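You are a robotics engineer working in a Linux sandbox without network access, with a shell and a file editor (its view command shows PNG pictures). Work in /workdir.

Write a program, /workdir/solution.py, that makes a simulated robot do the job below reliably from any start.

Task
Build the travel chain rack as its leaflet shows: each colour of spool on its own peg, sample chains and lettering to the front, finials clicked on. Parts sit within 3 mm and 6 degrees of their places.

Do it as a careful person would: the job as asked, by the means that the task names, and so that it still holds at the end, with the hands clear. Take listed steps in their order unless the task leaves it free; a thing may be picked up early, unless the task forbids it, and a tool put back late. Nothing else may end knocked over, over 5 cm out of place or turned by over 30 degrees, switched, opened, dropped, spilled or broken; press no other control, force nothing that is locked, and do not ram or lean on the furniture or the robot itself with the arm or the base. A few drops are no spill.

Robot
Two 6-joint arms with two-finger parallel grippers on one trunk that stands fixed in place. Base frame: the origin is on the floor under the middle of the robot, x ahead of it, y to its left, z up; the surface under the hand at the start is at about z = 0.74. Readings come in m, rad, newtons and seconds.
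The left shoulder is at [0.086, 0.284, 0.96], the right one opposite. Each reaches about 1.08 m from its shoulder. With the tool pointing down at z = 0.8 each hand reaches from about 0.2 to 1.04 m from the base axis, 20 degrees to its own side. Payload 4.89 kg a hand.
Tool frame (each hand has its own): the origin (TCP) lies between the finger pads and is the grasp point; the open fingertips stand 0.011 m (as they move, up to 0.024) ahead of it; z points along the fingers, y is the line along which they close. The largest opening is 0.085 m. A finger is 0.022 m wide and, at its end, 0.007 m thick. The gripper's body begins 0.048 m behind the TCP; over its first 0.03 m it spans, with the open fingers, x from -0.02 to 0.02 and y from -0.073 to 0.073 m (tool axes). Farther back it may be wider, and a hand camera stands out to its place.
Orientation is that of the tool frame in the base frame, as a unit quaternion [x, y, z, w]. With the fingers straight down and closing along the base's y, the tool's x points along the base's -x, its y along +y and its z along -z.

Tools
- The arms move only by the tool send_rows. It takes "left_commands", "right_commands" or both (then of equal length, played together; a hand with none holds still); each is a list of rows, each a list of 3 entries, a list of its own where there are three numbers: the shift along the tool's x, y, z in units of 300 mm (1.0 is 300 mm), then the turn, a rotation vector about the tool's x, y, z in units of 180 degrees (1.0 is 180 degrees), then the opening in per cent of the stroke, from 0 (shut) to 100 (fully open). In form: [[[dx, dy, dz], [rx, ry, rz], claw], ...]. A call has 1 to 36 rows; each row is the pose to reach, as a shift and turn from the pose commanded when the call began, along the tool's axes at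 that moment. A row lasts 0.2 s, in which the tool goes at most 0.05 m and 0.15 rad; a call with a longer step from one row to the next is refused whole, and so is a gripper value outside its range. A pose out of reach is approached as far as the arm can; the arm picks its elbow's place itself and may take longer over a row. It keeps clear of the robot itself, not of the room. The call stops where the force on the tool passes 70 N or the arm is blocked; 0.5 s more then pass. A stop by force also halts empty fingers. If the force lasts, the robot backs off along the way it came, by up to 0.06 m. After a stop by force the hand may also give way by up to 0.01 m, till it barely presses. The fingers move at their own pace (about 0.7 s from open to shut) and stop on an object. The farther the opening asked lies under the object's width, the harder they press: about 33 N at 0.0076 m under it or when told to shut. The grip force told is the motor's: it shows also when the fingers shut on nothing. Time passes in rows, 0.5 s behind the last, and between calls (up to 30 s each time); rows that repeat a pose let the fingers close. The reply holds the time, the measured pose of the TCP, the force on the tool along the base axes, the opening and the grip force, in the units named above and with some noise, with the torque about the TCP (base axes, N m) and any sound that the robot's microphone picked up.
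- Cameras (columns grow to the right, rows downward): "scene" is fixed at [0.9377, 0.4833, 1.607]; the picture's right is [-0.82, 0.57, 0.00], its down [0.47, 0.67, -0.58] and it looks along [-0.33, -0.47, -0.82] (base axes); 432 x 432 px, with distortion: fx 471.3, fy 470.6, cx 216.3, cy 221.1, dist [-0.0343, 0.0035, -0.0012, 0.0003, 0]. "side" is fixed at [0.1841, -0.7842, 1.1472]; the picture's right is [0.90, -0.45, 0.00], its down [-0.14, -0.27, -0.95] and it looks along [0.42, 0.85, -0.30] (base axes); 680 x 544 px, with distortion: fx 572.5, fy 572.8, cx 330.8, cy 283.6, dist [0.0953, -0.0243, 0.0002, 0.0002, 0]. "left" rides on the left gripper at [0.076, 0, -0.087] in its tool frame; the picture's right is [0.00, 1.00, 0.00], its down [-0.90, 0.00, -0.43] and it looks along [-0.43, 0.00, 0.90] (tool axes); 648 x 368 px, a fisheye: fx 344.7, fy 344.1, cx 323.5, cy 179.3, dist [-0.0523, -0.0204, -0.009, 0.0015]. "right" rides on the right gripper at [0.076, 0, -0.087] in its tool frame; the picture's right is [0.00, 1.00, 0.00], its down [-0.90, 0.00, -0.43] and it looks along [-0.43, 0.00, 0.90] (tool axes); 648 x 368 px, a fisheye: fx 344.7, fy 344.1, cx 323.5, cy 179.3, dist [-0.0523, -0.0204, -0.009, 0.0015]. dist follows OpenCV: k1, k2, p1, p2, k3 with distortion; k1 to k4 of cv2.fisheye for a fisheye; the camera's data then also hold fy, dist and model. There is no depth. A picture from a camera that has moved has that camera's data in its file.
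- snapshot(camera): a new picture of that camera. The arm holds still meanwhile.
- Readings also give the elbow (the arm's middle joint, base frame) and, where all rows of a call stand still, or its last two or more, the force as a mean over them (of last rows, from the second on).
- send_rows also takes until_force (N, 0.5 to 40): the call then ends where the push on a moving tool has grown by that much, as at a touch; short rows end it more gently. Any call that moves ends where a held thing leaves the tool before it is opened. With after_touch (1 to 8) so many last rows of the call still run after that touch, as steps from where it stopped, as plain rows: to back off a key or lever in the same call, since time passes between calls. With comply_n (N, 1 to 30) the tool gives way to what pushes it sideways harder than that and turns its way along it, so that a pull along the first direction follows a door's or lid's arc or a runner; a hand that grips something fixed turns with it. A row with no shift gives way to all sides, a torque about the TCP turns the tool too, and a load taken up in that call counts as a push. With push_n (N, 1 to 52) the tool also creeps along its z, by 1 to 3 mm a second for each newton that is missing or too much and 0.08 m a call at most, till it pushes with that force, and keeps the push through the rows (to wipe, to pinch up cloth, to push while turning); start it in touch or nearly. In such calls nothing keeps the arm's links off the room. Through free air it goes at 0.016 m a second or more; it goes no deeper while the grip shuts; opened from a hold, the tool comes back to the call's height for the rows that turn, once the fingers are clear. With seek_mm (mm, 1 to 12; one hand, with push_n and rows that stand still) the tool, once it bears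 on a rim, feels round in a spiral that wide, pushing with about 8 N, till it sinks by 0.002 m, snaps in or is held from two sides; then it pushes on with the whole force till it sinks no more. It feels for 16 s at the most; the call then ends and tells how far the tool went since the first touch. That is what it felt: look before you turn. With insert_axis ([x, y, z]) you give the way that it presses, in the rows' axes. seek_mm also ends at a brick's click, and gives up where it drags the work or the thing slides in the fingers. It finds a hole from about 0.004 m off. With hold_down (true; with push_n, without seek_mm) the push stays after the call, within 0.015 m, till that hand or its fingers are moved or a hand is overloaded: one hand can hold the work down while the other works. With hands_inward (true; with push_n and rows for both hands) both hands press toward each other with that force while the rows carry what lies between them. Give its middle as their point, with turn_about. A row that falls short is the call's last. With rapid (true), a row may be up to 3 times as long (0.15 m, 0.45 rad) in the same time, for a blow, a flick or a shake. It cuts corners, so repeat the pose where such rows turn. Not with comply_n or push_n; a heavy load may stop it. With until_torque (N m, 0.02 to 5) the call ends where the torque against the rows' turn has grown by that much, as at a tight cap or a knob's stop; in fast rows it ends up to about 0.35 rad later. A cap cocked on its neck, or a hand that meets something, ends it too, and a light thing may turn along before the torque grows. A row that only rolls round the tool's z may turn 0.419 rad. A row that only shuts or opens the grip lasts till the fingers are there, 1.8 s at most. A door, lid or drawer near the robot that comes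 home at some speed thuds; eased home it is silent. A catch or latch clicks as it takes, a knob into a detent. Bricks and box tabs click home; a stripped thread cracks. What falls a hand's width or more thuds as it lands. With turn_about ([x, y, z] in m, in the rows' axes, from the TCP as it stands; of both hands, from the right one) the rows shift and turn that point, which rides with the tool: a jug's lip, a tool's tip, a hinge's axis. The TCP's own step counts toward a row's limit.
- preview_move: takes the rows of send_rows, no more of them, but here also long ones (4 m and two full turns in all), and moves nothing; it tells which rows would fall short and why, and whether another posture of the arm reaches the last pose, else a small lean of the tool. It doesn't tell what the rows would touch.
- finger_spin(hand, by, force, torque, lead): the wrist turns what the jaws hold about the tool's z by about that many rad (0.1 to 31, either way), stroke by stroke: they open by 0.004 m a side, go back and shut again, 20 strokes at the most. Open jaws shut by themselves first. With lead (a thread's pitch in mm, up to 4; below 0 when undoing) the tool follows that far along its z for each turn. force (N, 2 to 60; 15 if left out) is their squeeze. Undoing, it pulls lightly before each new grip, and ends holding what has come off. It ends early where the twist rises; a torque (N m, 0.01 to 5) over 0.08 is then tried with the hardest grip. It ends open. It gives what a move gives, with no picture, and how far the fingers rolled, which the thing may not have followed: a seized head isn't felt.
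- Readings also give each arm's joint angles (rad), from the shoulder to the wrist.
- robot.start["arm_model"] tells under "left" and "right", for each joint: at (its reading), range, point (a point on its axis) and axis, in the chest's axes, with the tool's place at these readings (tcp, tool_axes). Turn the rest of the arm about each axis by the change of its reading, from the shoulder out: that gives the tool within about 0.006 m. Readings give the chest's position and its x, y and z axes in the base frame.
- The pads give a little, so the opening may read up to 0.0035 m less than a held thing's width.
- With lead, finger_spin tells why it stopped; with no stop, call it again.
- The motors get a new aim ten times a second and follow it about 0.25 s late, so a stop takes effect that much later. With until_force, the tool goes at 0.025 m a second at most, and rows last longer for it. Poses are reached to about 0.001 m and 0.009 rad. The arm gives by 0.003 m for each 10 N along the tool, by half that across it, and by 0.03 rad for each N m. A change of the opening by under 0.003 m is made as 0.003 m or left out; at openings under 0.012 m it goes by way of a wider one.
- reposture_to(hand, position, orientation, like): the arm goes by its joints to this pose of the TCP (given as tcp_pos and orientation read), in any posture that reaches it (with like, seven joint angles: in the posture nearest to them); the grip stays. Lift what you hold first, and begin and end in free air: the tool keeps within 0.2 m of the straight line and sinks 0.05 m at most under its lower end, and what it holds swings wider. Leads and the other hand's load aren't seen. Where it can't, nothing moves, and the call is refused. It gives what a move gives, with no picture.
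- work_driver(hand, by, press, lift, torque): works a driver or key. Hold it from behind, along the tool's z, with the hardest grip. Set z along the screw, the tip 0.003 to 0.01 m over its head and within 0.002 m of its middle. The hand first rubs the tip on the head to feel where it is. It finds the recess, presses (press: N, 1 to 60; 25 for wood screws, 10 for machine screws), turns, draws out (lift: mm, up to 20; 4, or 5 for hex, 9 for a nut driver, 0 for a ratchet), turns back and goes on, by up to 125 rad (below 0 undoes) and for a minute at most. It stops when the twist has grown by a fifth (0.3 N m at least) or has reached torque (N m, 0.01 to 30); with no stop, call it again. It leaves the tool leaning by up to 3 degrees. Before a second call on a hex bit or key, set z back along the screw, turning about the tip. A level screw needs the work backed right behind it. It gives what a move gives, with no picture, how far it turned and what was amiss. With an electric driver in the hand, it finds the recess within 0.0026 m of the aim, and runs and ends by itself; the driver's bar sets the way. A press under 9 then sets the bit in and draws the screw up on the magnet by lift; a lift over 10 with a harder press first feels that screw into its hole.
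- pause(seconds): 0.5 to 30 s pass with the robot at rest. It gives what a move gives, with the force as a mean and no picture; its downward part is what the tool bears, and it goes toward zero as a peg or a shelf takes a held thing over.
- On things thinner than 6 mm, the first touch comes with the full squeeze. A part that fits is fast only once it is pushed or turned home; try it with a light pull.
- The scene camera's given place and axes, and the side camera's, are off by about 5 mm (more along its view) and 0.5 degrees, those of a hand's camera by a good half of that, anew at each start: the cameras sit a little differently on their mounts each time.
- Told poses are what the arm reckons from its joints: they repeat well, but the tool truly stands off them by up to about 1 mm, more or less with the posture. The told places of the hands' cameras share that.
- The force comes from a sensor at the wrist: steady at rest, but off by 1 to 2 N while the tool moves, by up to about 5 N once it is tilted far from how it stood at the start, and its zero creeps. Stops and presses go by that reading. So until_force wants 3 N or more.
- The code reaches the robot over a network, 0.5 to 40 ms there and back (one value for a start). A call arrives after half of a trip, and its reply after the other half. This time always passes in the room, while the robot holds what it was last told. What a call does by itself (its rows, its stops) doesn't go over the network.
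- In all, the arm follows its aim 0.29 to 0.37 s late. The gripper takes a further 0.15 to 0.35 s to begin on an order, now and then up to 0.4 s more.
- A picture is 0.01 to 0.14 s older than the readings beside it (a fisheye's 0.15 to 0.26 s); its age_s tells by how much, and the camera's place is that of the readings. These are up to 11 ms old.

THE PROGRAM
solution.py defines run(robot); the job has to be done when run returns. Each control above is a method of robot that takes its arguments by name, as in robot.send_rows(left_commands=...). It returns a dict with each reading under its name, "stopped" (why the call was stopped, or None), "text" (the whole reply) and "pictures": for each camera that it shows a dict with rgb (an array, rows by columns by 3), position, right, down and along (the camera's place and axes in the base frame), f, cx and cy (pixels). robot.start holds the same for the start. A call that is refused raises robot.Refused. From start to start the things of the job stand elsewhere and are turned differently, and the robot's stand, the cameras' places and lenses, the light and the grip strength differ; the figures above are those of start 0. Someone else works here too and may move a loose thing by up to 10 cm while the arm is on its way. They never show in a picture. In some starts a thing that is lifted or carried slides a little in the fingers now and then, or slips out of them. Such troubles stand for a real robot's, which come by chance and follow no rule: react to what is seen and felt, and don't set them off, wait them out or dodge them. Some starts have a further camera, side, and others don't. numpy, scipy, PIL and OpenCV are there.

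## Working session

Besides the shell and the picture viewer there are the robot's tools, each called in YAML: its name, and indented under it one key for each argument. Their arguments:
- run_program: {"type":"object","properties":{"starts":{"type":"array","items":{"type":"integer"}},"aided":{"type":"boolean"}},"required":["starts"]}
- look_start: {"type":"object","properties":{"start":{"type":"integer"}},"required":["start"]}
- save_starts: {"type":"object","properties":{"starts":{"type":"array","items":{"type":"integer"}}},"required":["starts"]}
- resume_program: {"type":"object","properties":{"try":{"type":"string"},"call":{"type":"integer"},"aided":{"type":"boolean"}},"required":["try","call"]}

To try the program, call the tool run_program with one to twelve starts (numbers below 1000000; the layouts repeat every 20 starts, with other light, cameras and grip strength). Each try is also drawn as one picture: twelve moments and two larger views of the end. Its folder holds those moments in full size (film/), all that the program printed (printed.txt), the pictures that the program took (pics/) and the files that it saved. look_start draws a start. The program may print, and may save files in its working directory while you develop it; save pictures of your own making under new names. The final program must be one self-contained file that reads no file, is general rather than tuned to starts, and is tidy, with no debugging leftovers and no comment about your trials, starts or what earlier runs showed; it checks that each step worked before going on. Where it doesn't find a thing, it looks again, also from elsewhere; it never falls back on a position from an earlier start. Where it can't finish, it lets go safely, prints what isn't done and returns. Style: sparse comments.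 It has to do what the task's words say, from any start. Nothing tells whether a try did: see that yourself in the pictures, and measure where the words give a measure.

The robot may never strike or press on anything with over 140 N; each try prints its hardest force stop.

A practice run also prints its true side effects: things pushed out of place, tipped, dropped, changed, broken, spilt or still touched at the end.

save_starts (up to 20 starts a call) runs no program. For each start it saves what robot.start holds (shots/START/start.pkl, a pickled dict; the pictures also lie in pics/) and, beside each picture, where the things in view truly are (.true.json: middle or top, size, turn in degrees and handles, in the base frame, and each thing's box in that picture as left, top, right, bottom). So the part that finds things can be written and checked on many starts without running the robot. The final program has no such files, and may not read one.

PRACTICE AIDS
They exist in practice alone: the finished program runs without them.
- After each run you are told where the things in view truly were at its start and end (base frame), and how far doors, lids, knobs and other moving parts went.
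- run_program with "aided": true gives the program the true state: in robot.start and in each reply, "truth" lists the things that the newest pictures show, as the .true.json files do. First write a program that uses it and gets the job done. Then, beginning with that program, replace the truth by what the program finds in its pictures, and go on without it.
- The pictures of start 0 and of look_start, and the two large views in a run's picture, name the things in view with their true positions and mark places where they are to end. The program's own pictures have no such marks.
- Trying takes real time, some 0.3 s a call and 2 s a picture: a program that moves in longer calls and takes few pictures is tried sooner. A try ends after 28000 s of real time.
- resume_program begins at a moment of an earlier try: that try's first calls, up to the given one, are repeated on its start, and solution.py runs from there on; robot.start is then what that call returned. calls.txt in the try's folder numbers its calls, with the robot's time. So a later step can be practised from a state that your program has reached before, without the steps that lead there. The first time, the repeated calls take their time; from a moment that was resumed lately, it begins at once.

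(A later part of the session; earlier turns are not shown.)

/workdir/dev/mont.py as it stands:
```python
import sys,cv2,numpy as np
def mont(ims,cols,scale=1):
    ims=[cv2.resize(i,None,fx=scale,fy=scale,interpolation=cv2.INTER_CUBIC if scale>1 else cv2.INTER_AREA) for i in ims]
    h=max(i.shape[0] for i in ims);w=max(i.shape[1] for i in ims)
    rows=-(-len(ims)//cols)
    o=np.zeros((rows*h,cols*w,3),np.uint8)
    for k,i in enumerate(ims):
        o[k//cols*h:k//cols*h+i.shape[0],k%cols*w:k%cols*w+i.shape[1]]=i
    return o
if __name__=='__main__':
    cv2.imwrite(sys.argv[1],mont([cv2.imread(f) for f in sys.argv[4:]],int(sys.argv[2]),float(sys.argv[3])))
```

View /workdir/v/m.png

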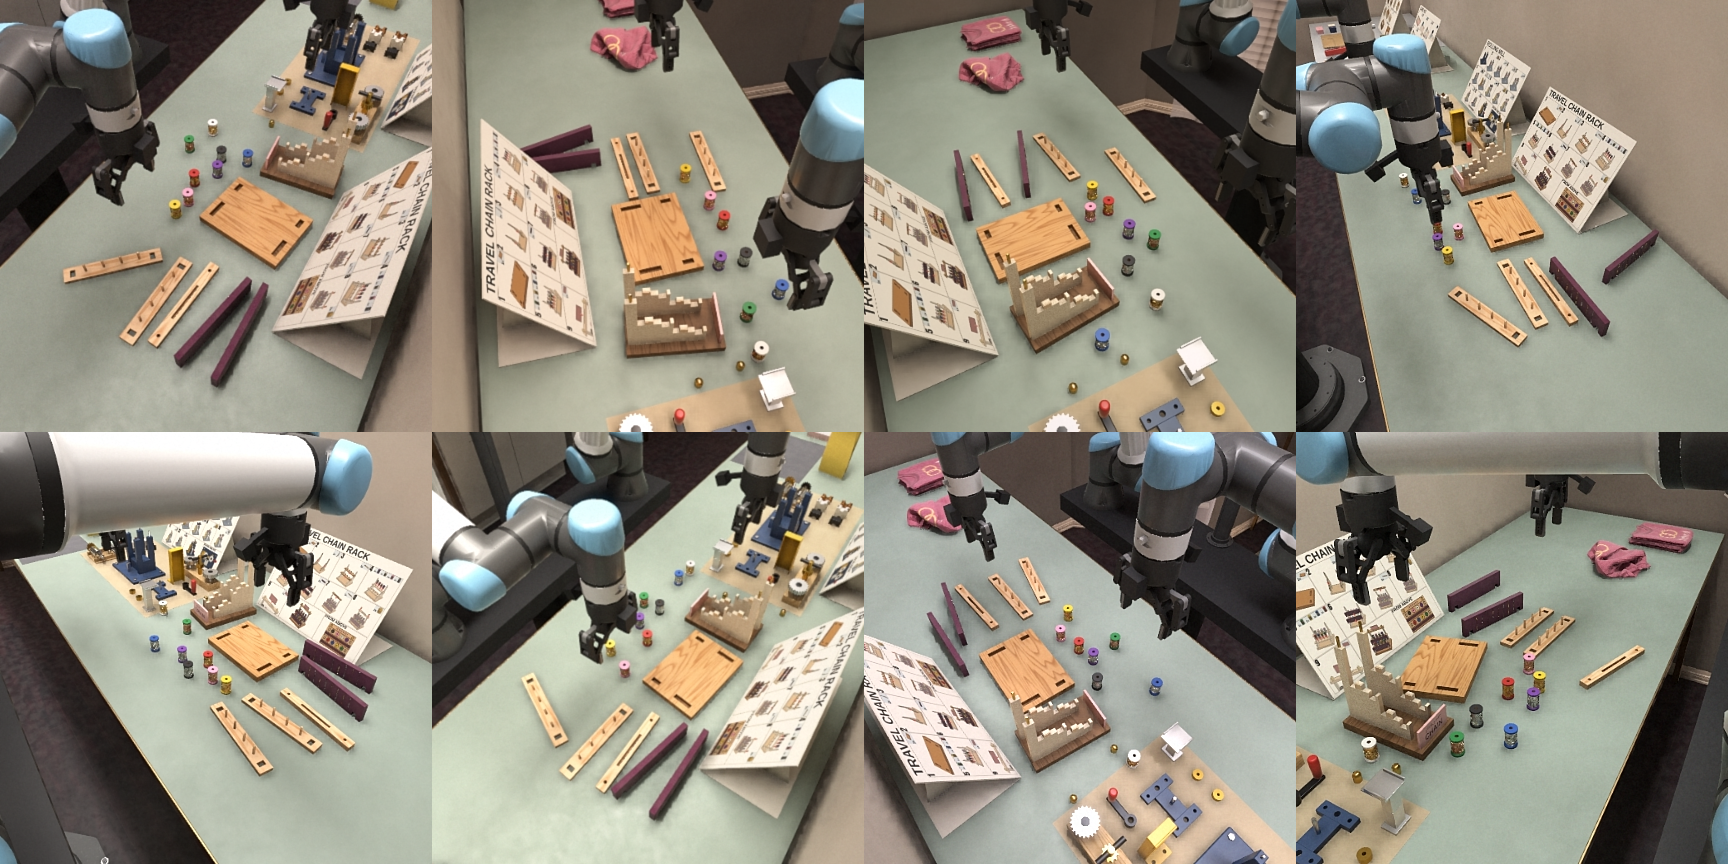

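```bash
cd /workdir && cat > dev/lib0.py <<'E'
import numpy as np, cv2, pickle, time
from scipy.spatial.transform import Rotation as Rot

def rays(pic, uv):
    uv = np.asarray(uv, float).reshape(-1, 1, 2)
    K = np.array([[pic['f'], 0, pic['cx']], [0, pic.get('fy', pic['f']), pic['cy']], [0, 0, 1.]])
    if pic.get('model') == 'fisheye':
        n = cv2.fisheye.undistortPoints(uv, K, np.asarray(pic['dist'], float))
    else:
        n = cv2.undistortPoints(uv, K, np.asarray(pic.get('dist', np.zeros(5)), float))
    n = n.reshape(-1, 2)
    d = n[:, :1] * np.array(pic['right']) + n[:, 1:] * np.array(pic['down']) + np.array(pic['along'])
    return d / np.linalg.norm(d, axis=1, keepdims=True)

def on_plane(pic, uv, z):
    d = rays(pic, uv); p = np.array(pic['position'])
    return p + d * ((z - p[2]) / d[:, 2:])

def project(pic, P):
    P = np.asarray(P, float)
    q = (P - np.array(pic['position'])) @ np.array([pic['right'], pic['down'], pic['along']]).T
    k = pic['dist']
    if pic.get('model') == 'fisheye':
        r = np.hypot(q[..., 0], q[..., 1]) + 1e-12
        t = np.arctan2(r, q[..., 2]); t2 = t * t
        s = t * (1 + t2 * (k[0] + t2 * (k[1] + t2 * (k[2] + t2 * k[3])))) / r
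        s = np.where(t < 1.25, s, 1e3 / r)
        x, y = q[..., 0] * s, q[..., 1] * s
    else:
        a, b = q[..., 0] / q[..., 2], q[..., 1] / q[..., 2]
        r2 = a * a + b * b; s = 1 + r2 * (k[0] + r2 * (k[1] + r2 * k[4]))
        x = a * s + 2 * k[2] * a * b + k[3] * (r2 + 2 * a * a); y = b * s + k[2] * (r2 + 2 * b * b) + 2 * k[3] * a * b
    return np.stack([pic['cx'] + pic['f'] * x, pic['cy'] + pic['fy'] * y], -1)

def down(yaw=0, pitch=0):
    """yaw: the way the camera looks (0 = +x); pitch>0 swings the fingers that way"""
    return (Rot.from_euler('z', yaw, degrees=True) * Rot.from_euler('y', -pitch, degrees=True)).as_matrix() @ np.diag([-1., 1, -1])

CAM = np.array([0.076, 0, -0.087]); LOOK = np.array([-0.43, 0, 0.903])

class Arm:
    def __init__(s, robot, side):
        s.robot, s.side = robot, side
        s.take(robot.start)
    def take(s, r):
        s.r = r
        s.p = np.array(r[s.side + '_tcp_pos']); s.R = Rot.from_quat(r[s.side + '_orientation']).as_matrix()
        if not hasattr(s, 'claw'): s.claw = 100
        return r
    def move(s, p=None, R=None, claw=None, step=0.04, hold=0, **kw):
        p = s.p if p is None else np.array(p, float); R = s.R if R is None else R
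        if claw is not None: s.claw = claw
        while True:
            d = s.R.T @ (p - s.p); w = Rot.from_matrix(s.R.T @ R).as_rotvec()
            n = int(max(1, np.ceil(np.linalg.norm(d) / step), np.ceil(np.linalg.norm(w) / 0.14)))
            rows = [[list(d * k / n / 0.3), list(w * k / n / np.pi), s.claw] for k in range(1, n + 1)]
            rows += [rows[-1]] * hold
            r = s.take(s.robot.send_rows(**{s.side + '_commands': rows[:36]}, **kw))
            if r['stopped']: print('STOPPED', r['stopped'])
            if len(rows) <= 36 or r['stopped']: return r
    def view(s, target, dist, yaw=0, pitch=0, off=0):
        R = down(yaw, pitch)
        look = Rot.from_euler('y', off, degrees=True).apply(LOOK)
        return s.move(np.array(target) - R @ (CAM + dist * look), R)
E
python3 - <<'E'
import sys; sys.path.insert(0,'dev')
from lib0 import *
d=pickle.load(open('shots/0/start.pkl','rb'))
P=d['pictures']
print(on_plane(P['right'],[[347,253],[597,245]],.74))
print(on_plane(P['side'],[[397,284],[550,352]],.74))
print(on_plane(P['left'],[[316,88]],.75))
def tri(obs):
    A=np.zeros((3,3));b=np.zeros(3)
    for p,uv in obs:
        r=rays(p,[uv])[0];M=np.eye(3)-np.outer(r,r);A+=M;b+=M@p['position']
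    return np.linalg.solve(A,b)
print(tri([(P['scene'],(50,412)),(P['side'],(462,160))]))
E
```

```text
[[ 0.86695684 -0.15745183  0.74      ]
 [ 0.89537739  0.30468902  0.74      ]]
[[ 0.88852849  0.28673486  0.74      ]
 [ 0.91389513 -0.14519821  0.74      ]]
[[0.64731014 0.39240958 0.75      ]]
[1.02429251 0.25582169 1.0179329 ]
```

look_start:
  start: 10

```text
clock: 0.0
left_tcp_pos: [0.6346, 0.4483, 1.0411]
left_orientation: [-0.001, 1.0, 0.001, 0.001]
left_wrist_force: [0.0, 0.0, 0.0]
left_moment: [0.0, 0.0, 0.0]
left_gripper_width: 0.0851
left_grip_force: 0.0
left_joint angles: [-0.284, 0.185, 0.0, 1.63, 1.819, 1.571, -0.283]
left_elbow: [0.137, 0.4351, 1.3778]
right_tcp_pos: [0.6123, -0.1301, 0.9937]
right_orientation: [0.0, 1.0, 0.0, 0.001]
right_wrist_force: [0.0, 0.0, 0.0]
right_moment: [0.0, 0.0, 0.0]
right_gripper_width: 0.0851
right_grip_force: 0.0
right_joint angles: [0.267, 0.332, 0.0, 1.567, 1.899, 1.571, 0.267]
right_elbow: [0.191, -0.3771, 1.3618]
chest position: [-0.0003, -0.0001, 0.9599]
chest axes: [[1.0, 0.0, 0.0], [0.0, 1.0, 0.0], [0.0, 0.0, 1.0]]
pictures: runs/002_start10/pics/000_scene.png, runs/002_start10/pics/000_right.png, runs/002_start10/pics/000_left.png, runs/002_start10/pics/000_side.png
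```

```bash
cd /workdir && cat dev/lib0.py > solution.py && cat >> solution.py <<'E'

def run(robot):
    L, R = Arm(robot, 'left'), Arm(robot, 'right')
    t=time.time()
    r = L.move([0.5, 0.55, 1.1]); print(r['text'], list(r['pictures']), time.time()-t)
    R.move([0.65, -0.1, 1.08])
    for z, x in ((0.97, 0.98), (0.88, 0.94), (0.79, 0.9)):
        for y, yaw in ((-0.07, 0), (0.05, 0), (0.19, 30)):
            R.view([x, y, z], 0.19 if yaw == 0 else 0.22, yaw, 35 if z>0.8 else 20, 8)
            r = robot.snapshot(camera='right'); print(R.p, time.time()-t)
        R.move([0.78, 0.0, R.p[2]], down(0,35))
    print(r['text'])
    R.move([0.65, -0.1, 1.08], down())
E
```

```text
(no output)
```

run_program:
  starts: [0]

```text
start 0: the program ran to its end; ended at 26 s after 24 calls; force stops 0; side effects: none; picture: runs/003_start0/film.png
truly, at the start (base frame, m): travel rack base middle [0.679, 0.048, 0.75], turned -89.0 degrees; stepped plywood cheek middle [0.738, 0.274, 0.849], turned -91.0 degrees; stepped plywood cheek middle [0.737, 0.214, 0.849], turned -91.0 degrees; peg shelf middle [0.56, -0.231, 0.758], turned -81.0 degrees; velvet sample bar middle [0.697, -0.224, 0.766], turned -88.0 degrees; peg shelf middle [0.639, -0.212, 0.758], turned -88.0 degrees; velvet sample bar middle [0.801, -0.198, 0.766], turned -103.0 degrees; red painted spool middle [0.564, 0.073, 0.762], turned 104.0 degrees; blue painted spool middle [0.456, 0.239, 0.762], turned -38.0 degrees; yellow painted spool middle [0.505, -0.01, 0.762], turned 97.0 degrees; green painted spool middle [0.446, 0.183, 0.762], turned 64.0 degrees; black painted spool middle [0.499, 0.091, 0.762], turned 109.0 degrees; pink painted spool middle [0.563, -0.051, 0.762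], turned 78.0 degrees; white painted spool middle [0.446, 0.29, 0.762], turned 106.0 degrees; purple painted spool middle [0.525, 0.154, 0.762], turned 102.0 degrees; grooved top rail middle [0.418, -0.009, 0.747], turned -103.0 degrees
truly, at the end (base frame, m): travel rack base middle [0.679, 0.048, 0.75], turned -89.0 degrees; stepped plywood cheek middle [0.738, 0.274, 0.849], turned -91.0 degrees; stepped plywood cheek middle [0.737, 0.214, 0.849], turned -91.0 degrees; peg shelf middle [0.56, -0.231, 0.758], turned -81.0 degrees; velvet sample bar middle [0.697, -0.224, 0.766], turned -88.0 degrees; peg shelf middle [0.639, -0.212, 0.758], turned -88.0 degrees; velvet sample bar middle [0.801, -0.198, 0.766], turned -103.0 degrees; red painted spool middle [0.564, 0.073, 0.762], turned 104.0 degrees; blue painted spool middle [0.456, 0.239, 0.762], turned -38.0 degrees; yellow painted spool middle [0.505, -0.01, 0.762], turned 97.0 degrees; green painted spool middle [0.446, 0.183, 0.762], turned 64.0 degrees; black painted spool middle [0.499, 0.091, 0.762], turned 109.0 degrees; pink painted spool middle [0.563, -0.051, 0.762], turned 78.0 degrees; white painted spool middle [0.446, 0.29, 0.762], turned 106.0 degrees; purple painted spool middle [0.525, 0.154, 0.762], turned 102.0 degrees; grooved top rail middle [0.418, -0.009, 0.747], turned -103.0 degrees
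clock: 2.1
left_tcp_pos: [0.5005, 0.5502, 1.1002]
left_orientation: [-0.001, 1.0, -0.002, 0.001]
left_wrist_force: [0.2, 0.0, -0.2]
left_moment: [0.0, 0.01, 0.01]
left_gripper_width: 0.0853
left_grip_force: 0.0
left_joint angles: [-0.585, -0.12, 0.0, 1.792, 1.674, 1.567, -0.585]
left_elbow: [0.0211, 0.3858, 1.3821]
right_tcp_pos: [0.6795, -0.1877, 0.9945]
right_orientation: [0.0, 1.0, 0.0, 0.0]
right_wrist_force: [0.4, 0.1, 0.1]
right_moment: [-0.01, 0.05, 0.0]
right_gripper_width: 0.0853
right_grip_force: 0.0
right_joint angles: [0.155, 0.417, 0.0, 1.443, 1.861, 1.571, 0.154]
right_elbow: [0.229, -0.3869, 1.3488]
left joints allow a turn about the tool's z of: [2.443, -3.491]
chest position: [-0.0, 0.0001, 0.9601]
chest axes: [[1.0, 0.0001, 0.0001], [-0.0001, 1.0, 0.0], [-0.0001, 0.0, 1.0]] [] 1.675208568572998
[ 0.9413 -0.0701  1.0581] 6.616368770599365
[0.9405 0.0448 1.0578] 9.612804412841797
[0.9362 0.0621 1.0598] 12.063527822494507
[ 0.9014 -0.0693  0.9689] 17.408970594406128
[0.9008 0.0497 0.9672] 20.225894451141357
[0.8864 0.1592 0.9874] 24.151307344436646
[ 0.8852 -0.0702  0.8852] 30.62492275238037
[0.885  0.0503 0.8845] 34.60214066505432
[0.8735 0.1459 0.9029] 38.281057834625244
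taken
```

```bash
cd /workdir && ls runs/003_start0 runs/003_start0/pics; cat runs/003_start0/calls.txt | cut -c1-200 | head -8; python3 - <<'E'
import cv2,glob,sys
sys.path.insert(0,'dev')
from mont import mont
fs=sorted(glob.glob('runs/003_start0/pics/*right.png'))
print(fs)
ims=[cv2.rotate(cv2.imread(f),cv2.ROTATE_180) for f in fs[-9:]]
ims=[ims[i] for i in (2,1,0,5,4,3,8,7,6)]
cv2.imwrite('v/m.png',mont(ims,3))
E
```

```text
runs/003_start0:
calls.txt
film
film.png
pics
printed.txt
solution.py

runs/003_start0/pics:
000_left.json
000_left.png
000_right.json
000_right.png
000_scene.json
000_scene.png
000_side.json
000_side.png
005_right.json
005_right.png
007_right.json
007_right.png
009_right.json
009_right.png
013_right.json
013_right.png
015_right.json
015_right.png
017_right.json
017_right.png
021_right.json
021_right.png
023_right.json
023_right.png
025_right.json
025_right.png
1 2.1 s send_rows
2 3.6 s send_rows
3 5.9 s send_rows
4 5.9 s snapshot
5 7.5 s send_rows
6 7.5 s snapshot
7 8.4 s send_rows
8 8.4 s snapshot
['runs/003_start0/pics/000_right.png', 'runs/003_start0/pics/005_right.png', 'runs/003_start0/pics/007_right.png', 'runs/003_start0/pics/009_right.png', 'runs/003_start0/pics/013_right.png', 'runs/003_start0/pics/015_right.png', 'runs/003_start0/pics/017_right.png', 'runs/003_start0/pics/021_right.png', 'runs/003_start0/pics/023_right.png', 'runs/003_start0/pics/025_right.png']
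```

View /workdir/v/m.png

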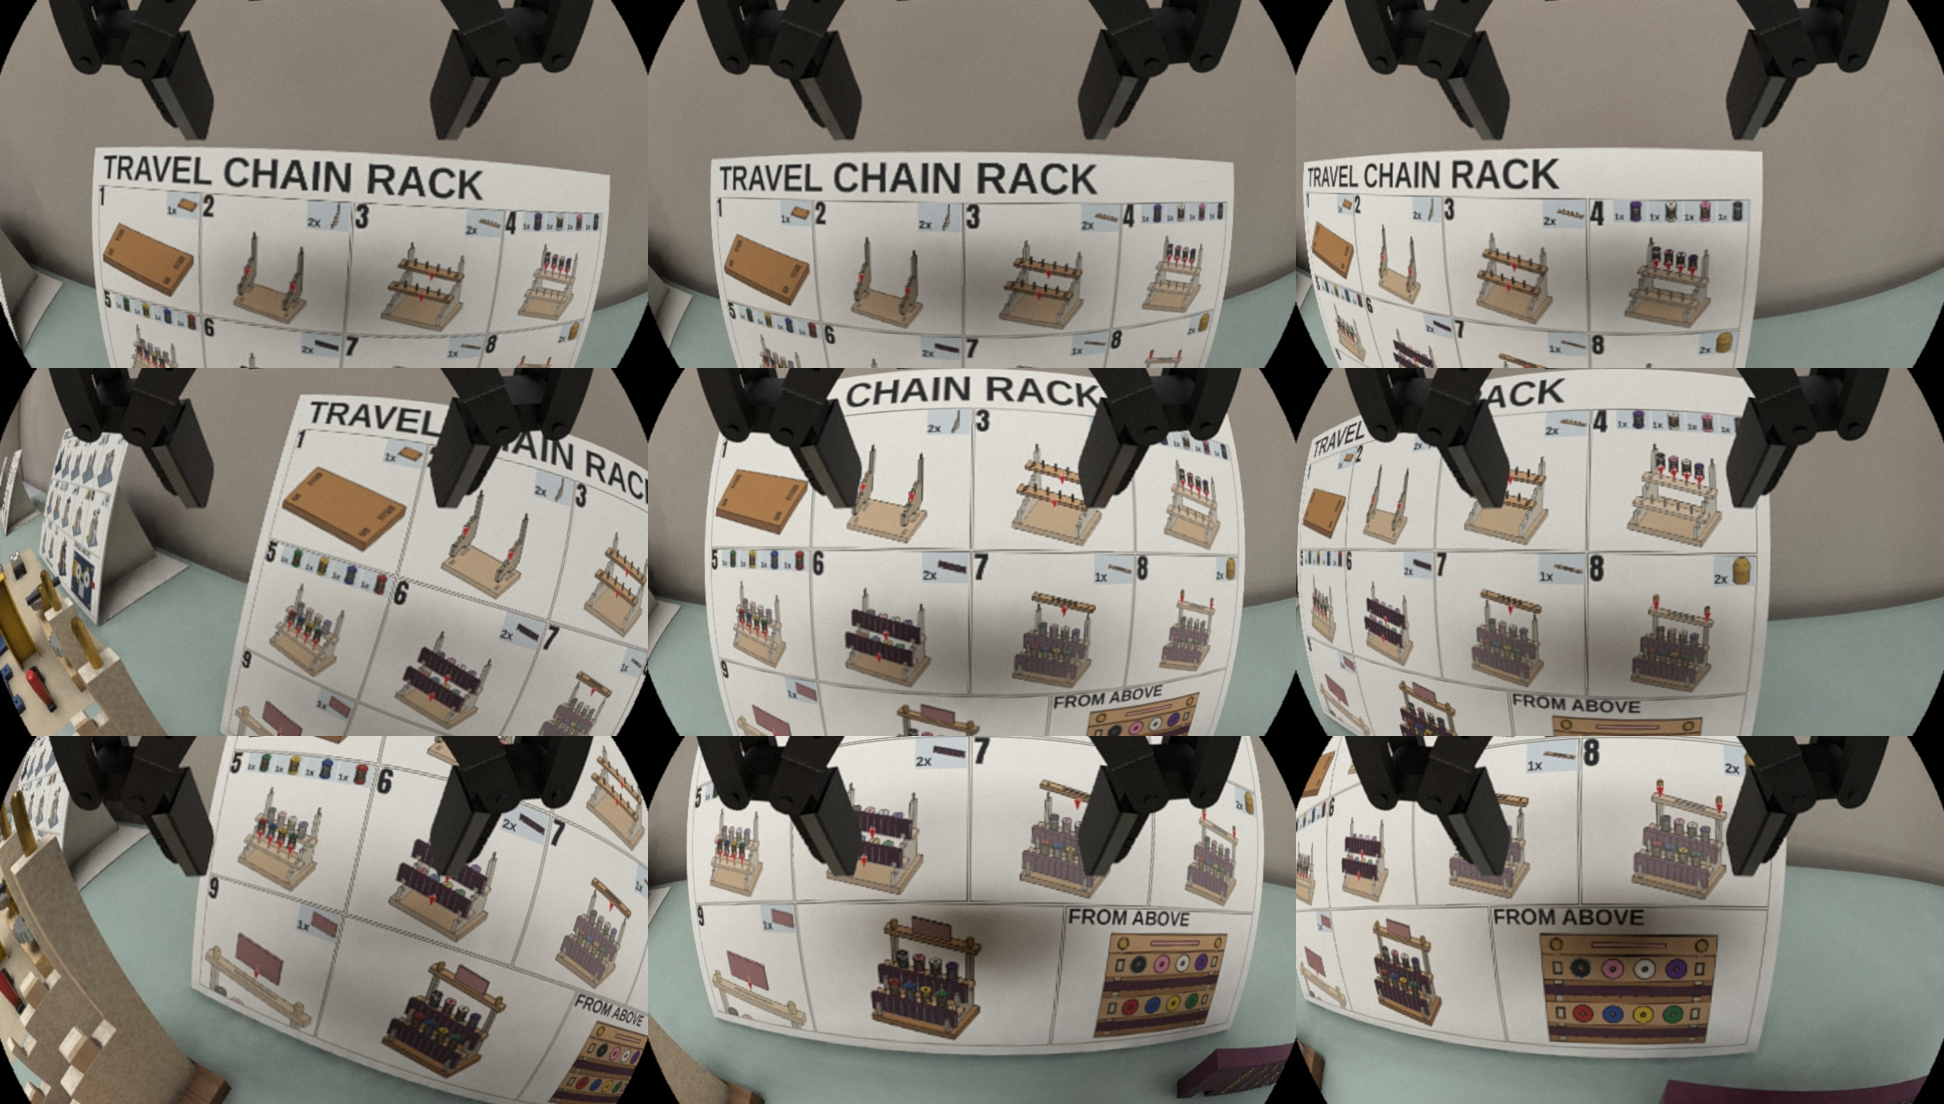

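```bash
cd /workdir && python3 - <<'E'
import cv2,glob,sys,json
sys.path.insert(0,'dev')
from mont import mont
from lib0 import *
m=cv2.imread('v/m.png')
cr=[m[890:1060,1480:1780],m[890:1060,790:1090],m[550:720,800:1100],m[390:560,820:1120]]
cv2.imwrite('v/a.png',mont(cr,2,3))
ims=[]
for s in range(20):
    ims.append(cv2.rotate(cv2.imread(f'shots/{s}/pics/000_right.png'),cv2.ROTATE_180)[0:200,100:400])
cv2.imwrite('v/b.png',mont(ims,5,1.2))
E
```

```text
(no output)
```

View /workdir/v/a.png

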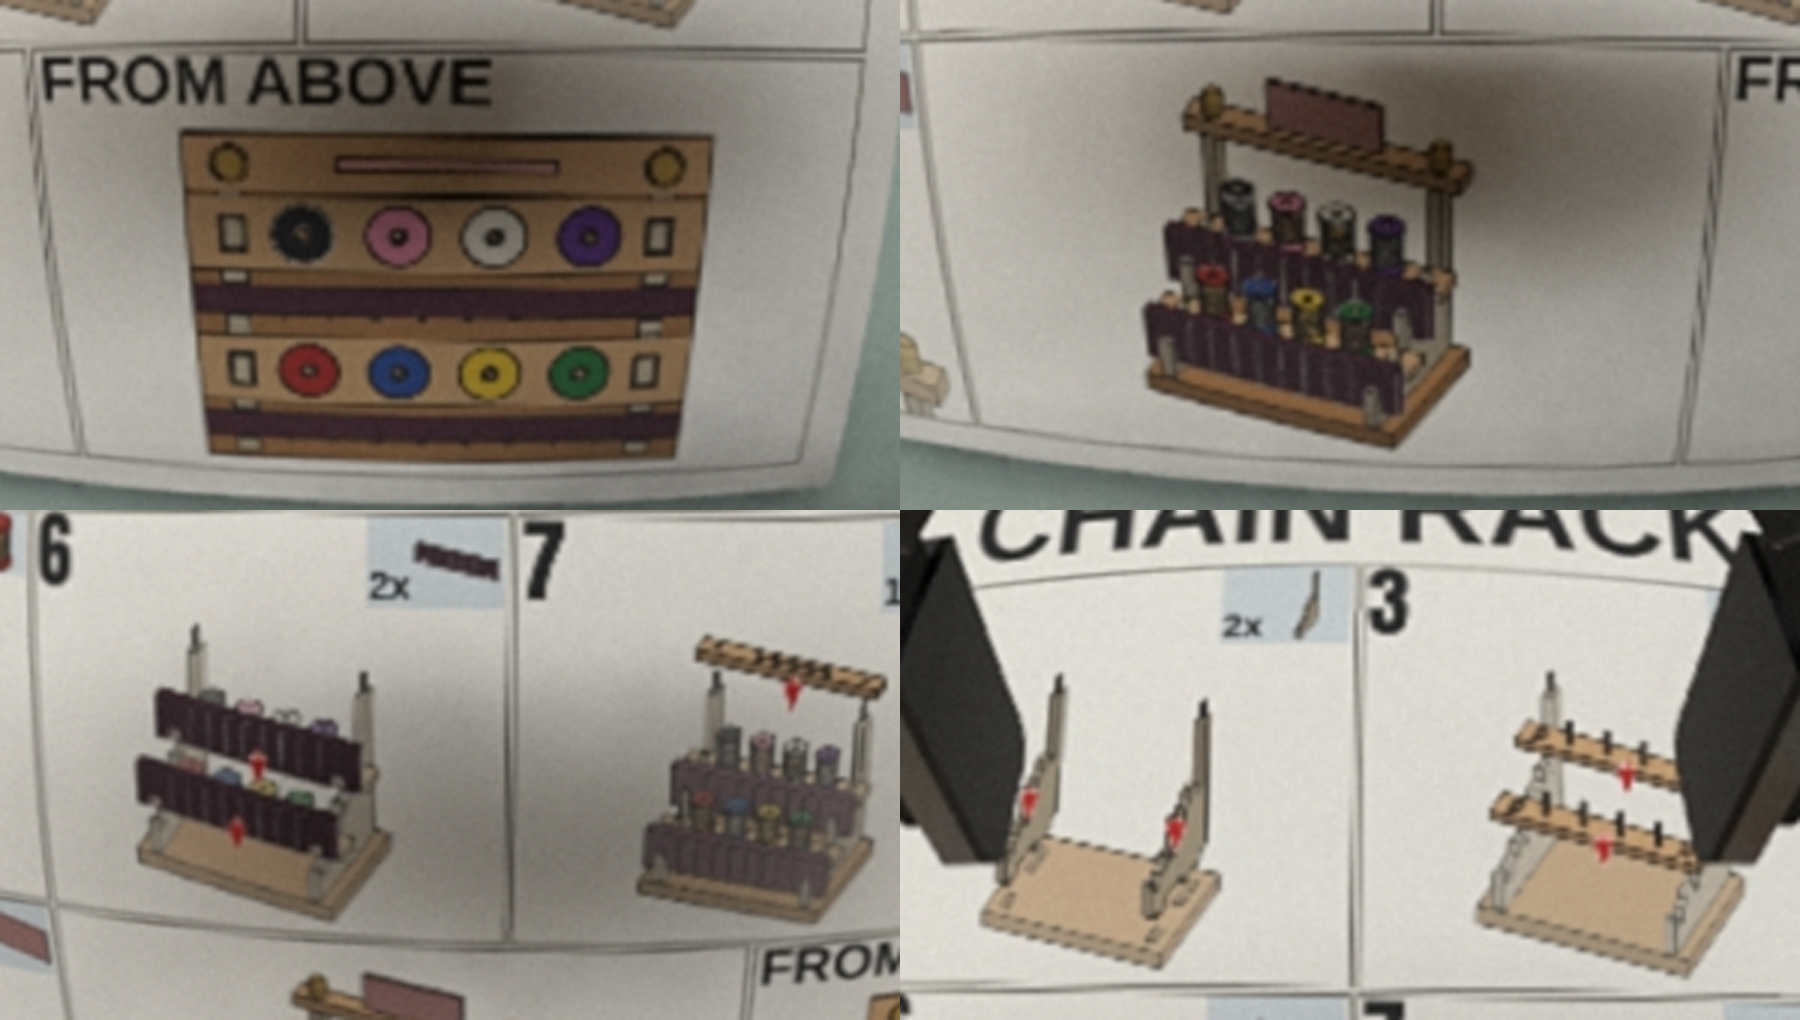

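View /workdir/v/b.png

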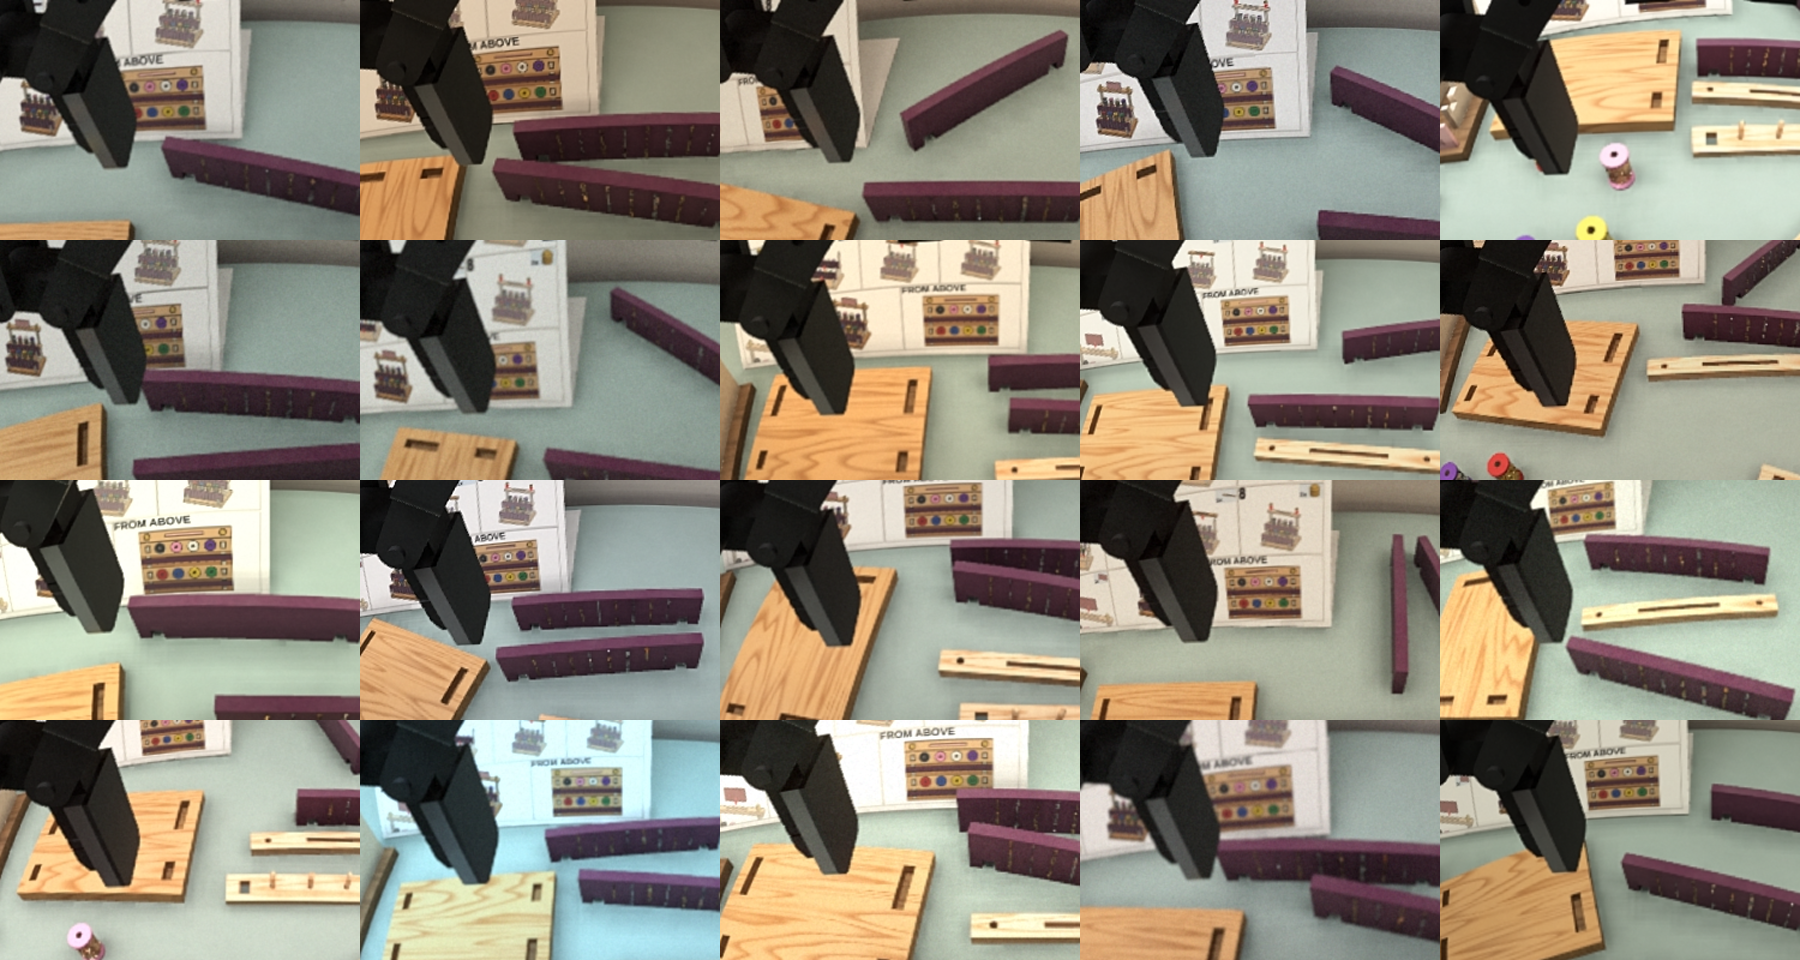

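```bash
cd /workdir && cat dev/lib0.py > solution.py && cat >> solution.py <<'E'

def run(robot):
    L, R = Arm(robot, 'left'), Arm(robot, 'right')
    log=[]
    def snap(A,tag):
        A.move(hold=1)
        r = robot.snapshot(camera=A.side)
        p=r['pictures'][A.side]
        log.append(dict(tag=tag,pic=p,p=A.p,R=A.R,side=A.side,r={k:v for k,v in A.r.items() if k!='pictures'},truth=r.get('truth')))
        print(len(log)-1,tag,A.p,list(r) if len(log)==1 else '')
    L.move([0.5, 0.55, 1.1])
    for yaw in (0,-60,-120,-170):
        R.view([0.679,0.02,0.76],0.27 if yaw>-100 else 0.33,yaw,0,5); snap(R,'base')
    R.move([0.6,-0.05,1.0],down(-60))
    R.view([0.679,-0.03,0.76],0.17,0,-15,5); snap(R,'base')
    R.view([0.679,0.048,0.76],0.2,0,-20,5); snap(R,'base')
    R.move([0.68,-0.05,1.0],down(45))
    for pitch in (10,35,55):
        R.view([0.737,0.214,0.85],0.27,90,pitch,5); snap(R,'cheek')
    R.view([0.71,0.214,0.80],0.17,90,35,5); snap(R,'cheek')
    R.view([0.76,0.214,0.83],0.18,90,45,5); snap(R,'cheek')
    R.view([0.79,0.214,0.93],0.16,90,55,5); snap(R,'cheek')
    R.move([0.65,0.0,1.02],down(45))
    R.view([0.67,0.244,0.78],0.2,0,5,5); snap(R,'sign')
    R.view([0.67,0.244,0.78],0.16,0,10,0); snap(R,'sign')
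    R.move([0.65,0.24,1.02],down(0))
    R.view([0.73,0.244,0.80],0.24,0,-22,5); snap(R,'standtop')
    R.move([0.6,0.0,1.0],down(0))
    for yaw in (0,-90):
        R.view([0.6,-0.22,0.75],0.18,yaw,-20,5); snap(R,'shelf')
    R.view([0.56,-0.23,0.75],0.17,0,25,5); snap(R,'shelf')
    R.view([0.697,-0.224,0.77],0.17,0,25,5); snap(R,'bar')
    R.move([0.6,-0.1,0.9],down(0))
    R.view([0.418,-0.009,0.75],0.17,0,-20,5); snap(R,'rail')
    R.view([0.418,-0.009,0.75],0.17,0,15,5); snap(R,'rail')
    R.view([0.53,-0.03,0.77],0.15,0,25,8); snap(R,'spool')
    R.move([0.55,-0.3,1.0],down(0))
    for c in (60,30,0):
        R.move(claw=c,hold=4); snap(R,'fingers')
    L.view([0.647,0.392,0.75],0.3,0,0,5); snap(L,'finial')
    L.view([0.647,0.392,0.75],0.15,0,0,5); snap(L,'finial')
    L.view([0.647,0.392,0.75],0.15,0,25,5); snap(L,'finial')
    L.move([0.6,0.4,1.05],down(0))
    pickle.dump(log,open('log.pkl','wb'))
E
```

```text
(no output)
```

run_program:
  starts: [0]
  aided: true

```text
start 0: the program ran to its end; ended at 103 s after 93 calls; force stops 0; side effects: none; picture: runs/004_start0/film.png
truly, at the start (base frame, m): travel rack base middle [0.679, 0.048, 0.75], turned -89.0 degrees; stepped plywood cheek middle [0.738, 0.274, 0.849], turned -91.0 degrees; stepped plywood cheek middle [0.737, 0.214, 0.849], turned -91.0 degrees; peg shelf middle [0.56, -0.231, 0.758], turned -81.0 degrees; velvet sample bar middle [0.697, -0.224, 0.766], turned -88.0 degrees; peg shelf middle [0.639, -0.212, 0.758], turned -88.0 degrees; velvet sample bar middle [0.801, -0.198, 0.766], turned -103.0 degrees; red painted spool middle [0.564, 0.073, 0.762], turned 104.0 degrees; blue painted spool middle [0.456, 0.239, 0.762], turned -38.0 degrees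; yellow painted spool middle [0.505, -0.01, 0.762], turned 97.0 degrees; green painted spool middle [0.446, 0.183, 0.762], turned 64.0 degrees; black painted spool middle [0.499, 0.091, 0.762], turned 109.0 degrees; pink painted spool middle [0.563, -0.051, 0.762], turned 78.0 degrees; white painted spool middle [0.446, 0.29, 0.762], turned 106.0 degrees; purple painted spool middle [0.525, 0.154, 0.762], turned 102.0 degrees; grooved top rail middle [0.418, -0.009, 0.747], turned -103.0 degrees
truly, at the end (base frame, m): travel rack base middle [0.743, 0.055, 0.75], turned -90.0 degrees; stepped plywood cheek middle [0.738, 0.274, 0.849], turned -91.0 degrees; stepped plywood cheek middle [0.737, 0.214, 0.849], turned -91.0 degrees; peg shelf middle [0.56, -0.231, 0.758], turned -81.0 degrees; velvet sample bar middle [0.697, -0.224, 0.766], turned -88.0 degrees; peg shelf middle [0.639, -0.212, 0.758], turned -88.0 degrees; velvet sample bar middle [0.801, -0.198, 0.766], turned -103.0 degrees; red painted spool middle [0.564, 0.073, 0.762], turned 104.0 degrees; blue painted spool middle [0.456, 0.239, 0.762], turned -38.0 degrees; yellow painted spool middle [0.505, -0.01, 0.762], turned 97.0 degrees; green painted spool middle [0.446, 0.183, 0.762], turned 64.0 degrees; black painted spool middle [0.499, 0.091, 0.762], turned 109.0 degrees; pink painted spool middle [0.563, -0.051, 0.762], turned 78.0 degrees; white painted spool middle [0.446, 0.29, 0.762], turned 106.0 degrees; purple painted spool middle [0.525, 0.154, 0.762], turned 102.0 degrees; grooved top rail middle [0.418, -0.009, 0.747], turned -103.0 degrees
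0 base [0.6602 0.0202 0.9261] ['stopped', 'text', 'taken', 'truth', 'pictures']
1 base [0.6705 0.0354 0.9265] 
2 base [0.698  0.0543 0.9818] 
3 base [0.7103 0.037  0.982 ] 
4 base [ 0.713  -0.0299  0.8252] 
5 base [0.7191 0.0477 0.8522] 
6 cheek [0.7373 0.1671 1.0101] 
7 cheek [0.7368 0.1037 0.9753] 
8 cheek [0.7371 0.0675 0.9301] 
9 cheek [0.7094 0.1865 0.8695] 
10 cheek [0.7602 0.1654 0.8966] 
11 cheek [0.7903 0.1734 0.9831] 
12 sign [0.6659 0.2433 0.8789] 
13 sign [0.6673 0.2443 0.838 ] 
14 standtop [0.6523 0.2386 0.9943] 
15 shelf [ 0.6394 -0.2201  0.8226] 
16 shelf [ 0.6003 -0.26    0.8222] 
17 shelf [ 0.5445 -0.23    0.8227] 
18 bar [ 0.6812 -0.2244  0.8422] 
19 rail [ 0.459  -0.0094  0.8124] 
20 rail [ 0.4156 -0.0086  0.8244] 
21 spool [ 0.5341 -0.0296  0.8345] 
22 fingers [ 0.5506 -0.3001  0.9999] 
23 fingers [ 0.5506 -0.3001  0.9999] 
24 fingers [ 0.5506 -0.3001  0.9999] 
25 finial [0.6181 0.3923 0.9441] 
26 finial [0.6694 0.3919 0.8035] 
27 finial [0.6465 0.3915 0.8087]
```

```bash
cd /workdir && ls runs/004_start0; cat > dev/show.py <<'E'
import sys,pickle,cv2
sys.path.insert(0,'dev')
from mont import mont
log=pickle.load(open(sys.argv[1],'rb'))
out=sys.argv[2];cols=int(sys.argv[3]);sc=float(sys.argv[4])
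ims=[]
for i in map(int,sys.argv[5:]):
    im=cv2.rotate(log[i]['pic']['rgb'][...,::-1].copy(),cv2.ROTATE_180)
    cv2.putText(im,f"{i} {log[i]['tag']}",(5,15),0,.5,(0,255,255),1)
    ims.append(im)
cv2.imwrite(out,mont(ims,cols,sc))
E
python3 dev/show.py runs/004_start0/log.pkl v/a.png 3 1 {0..14}; python3 dev/show.py runs/004_start0/log.pkl v/b.png 3 1 15 16 17 18 19 20 21 23 24 25 26 27
```

```text
calls.txt
film
film.png
log.pkl
pics
printed.txt
solution.py
```

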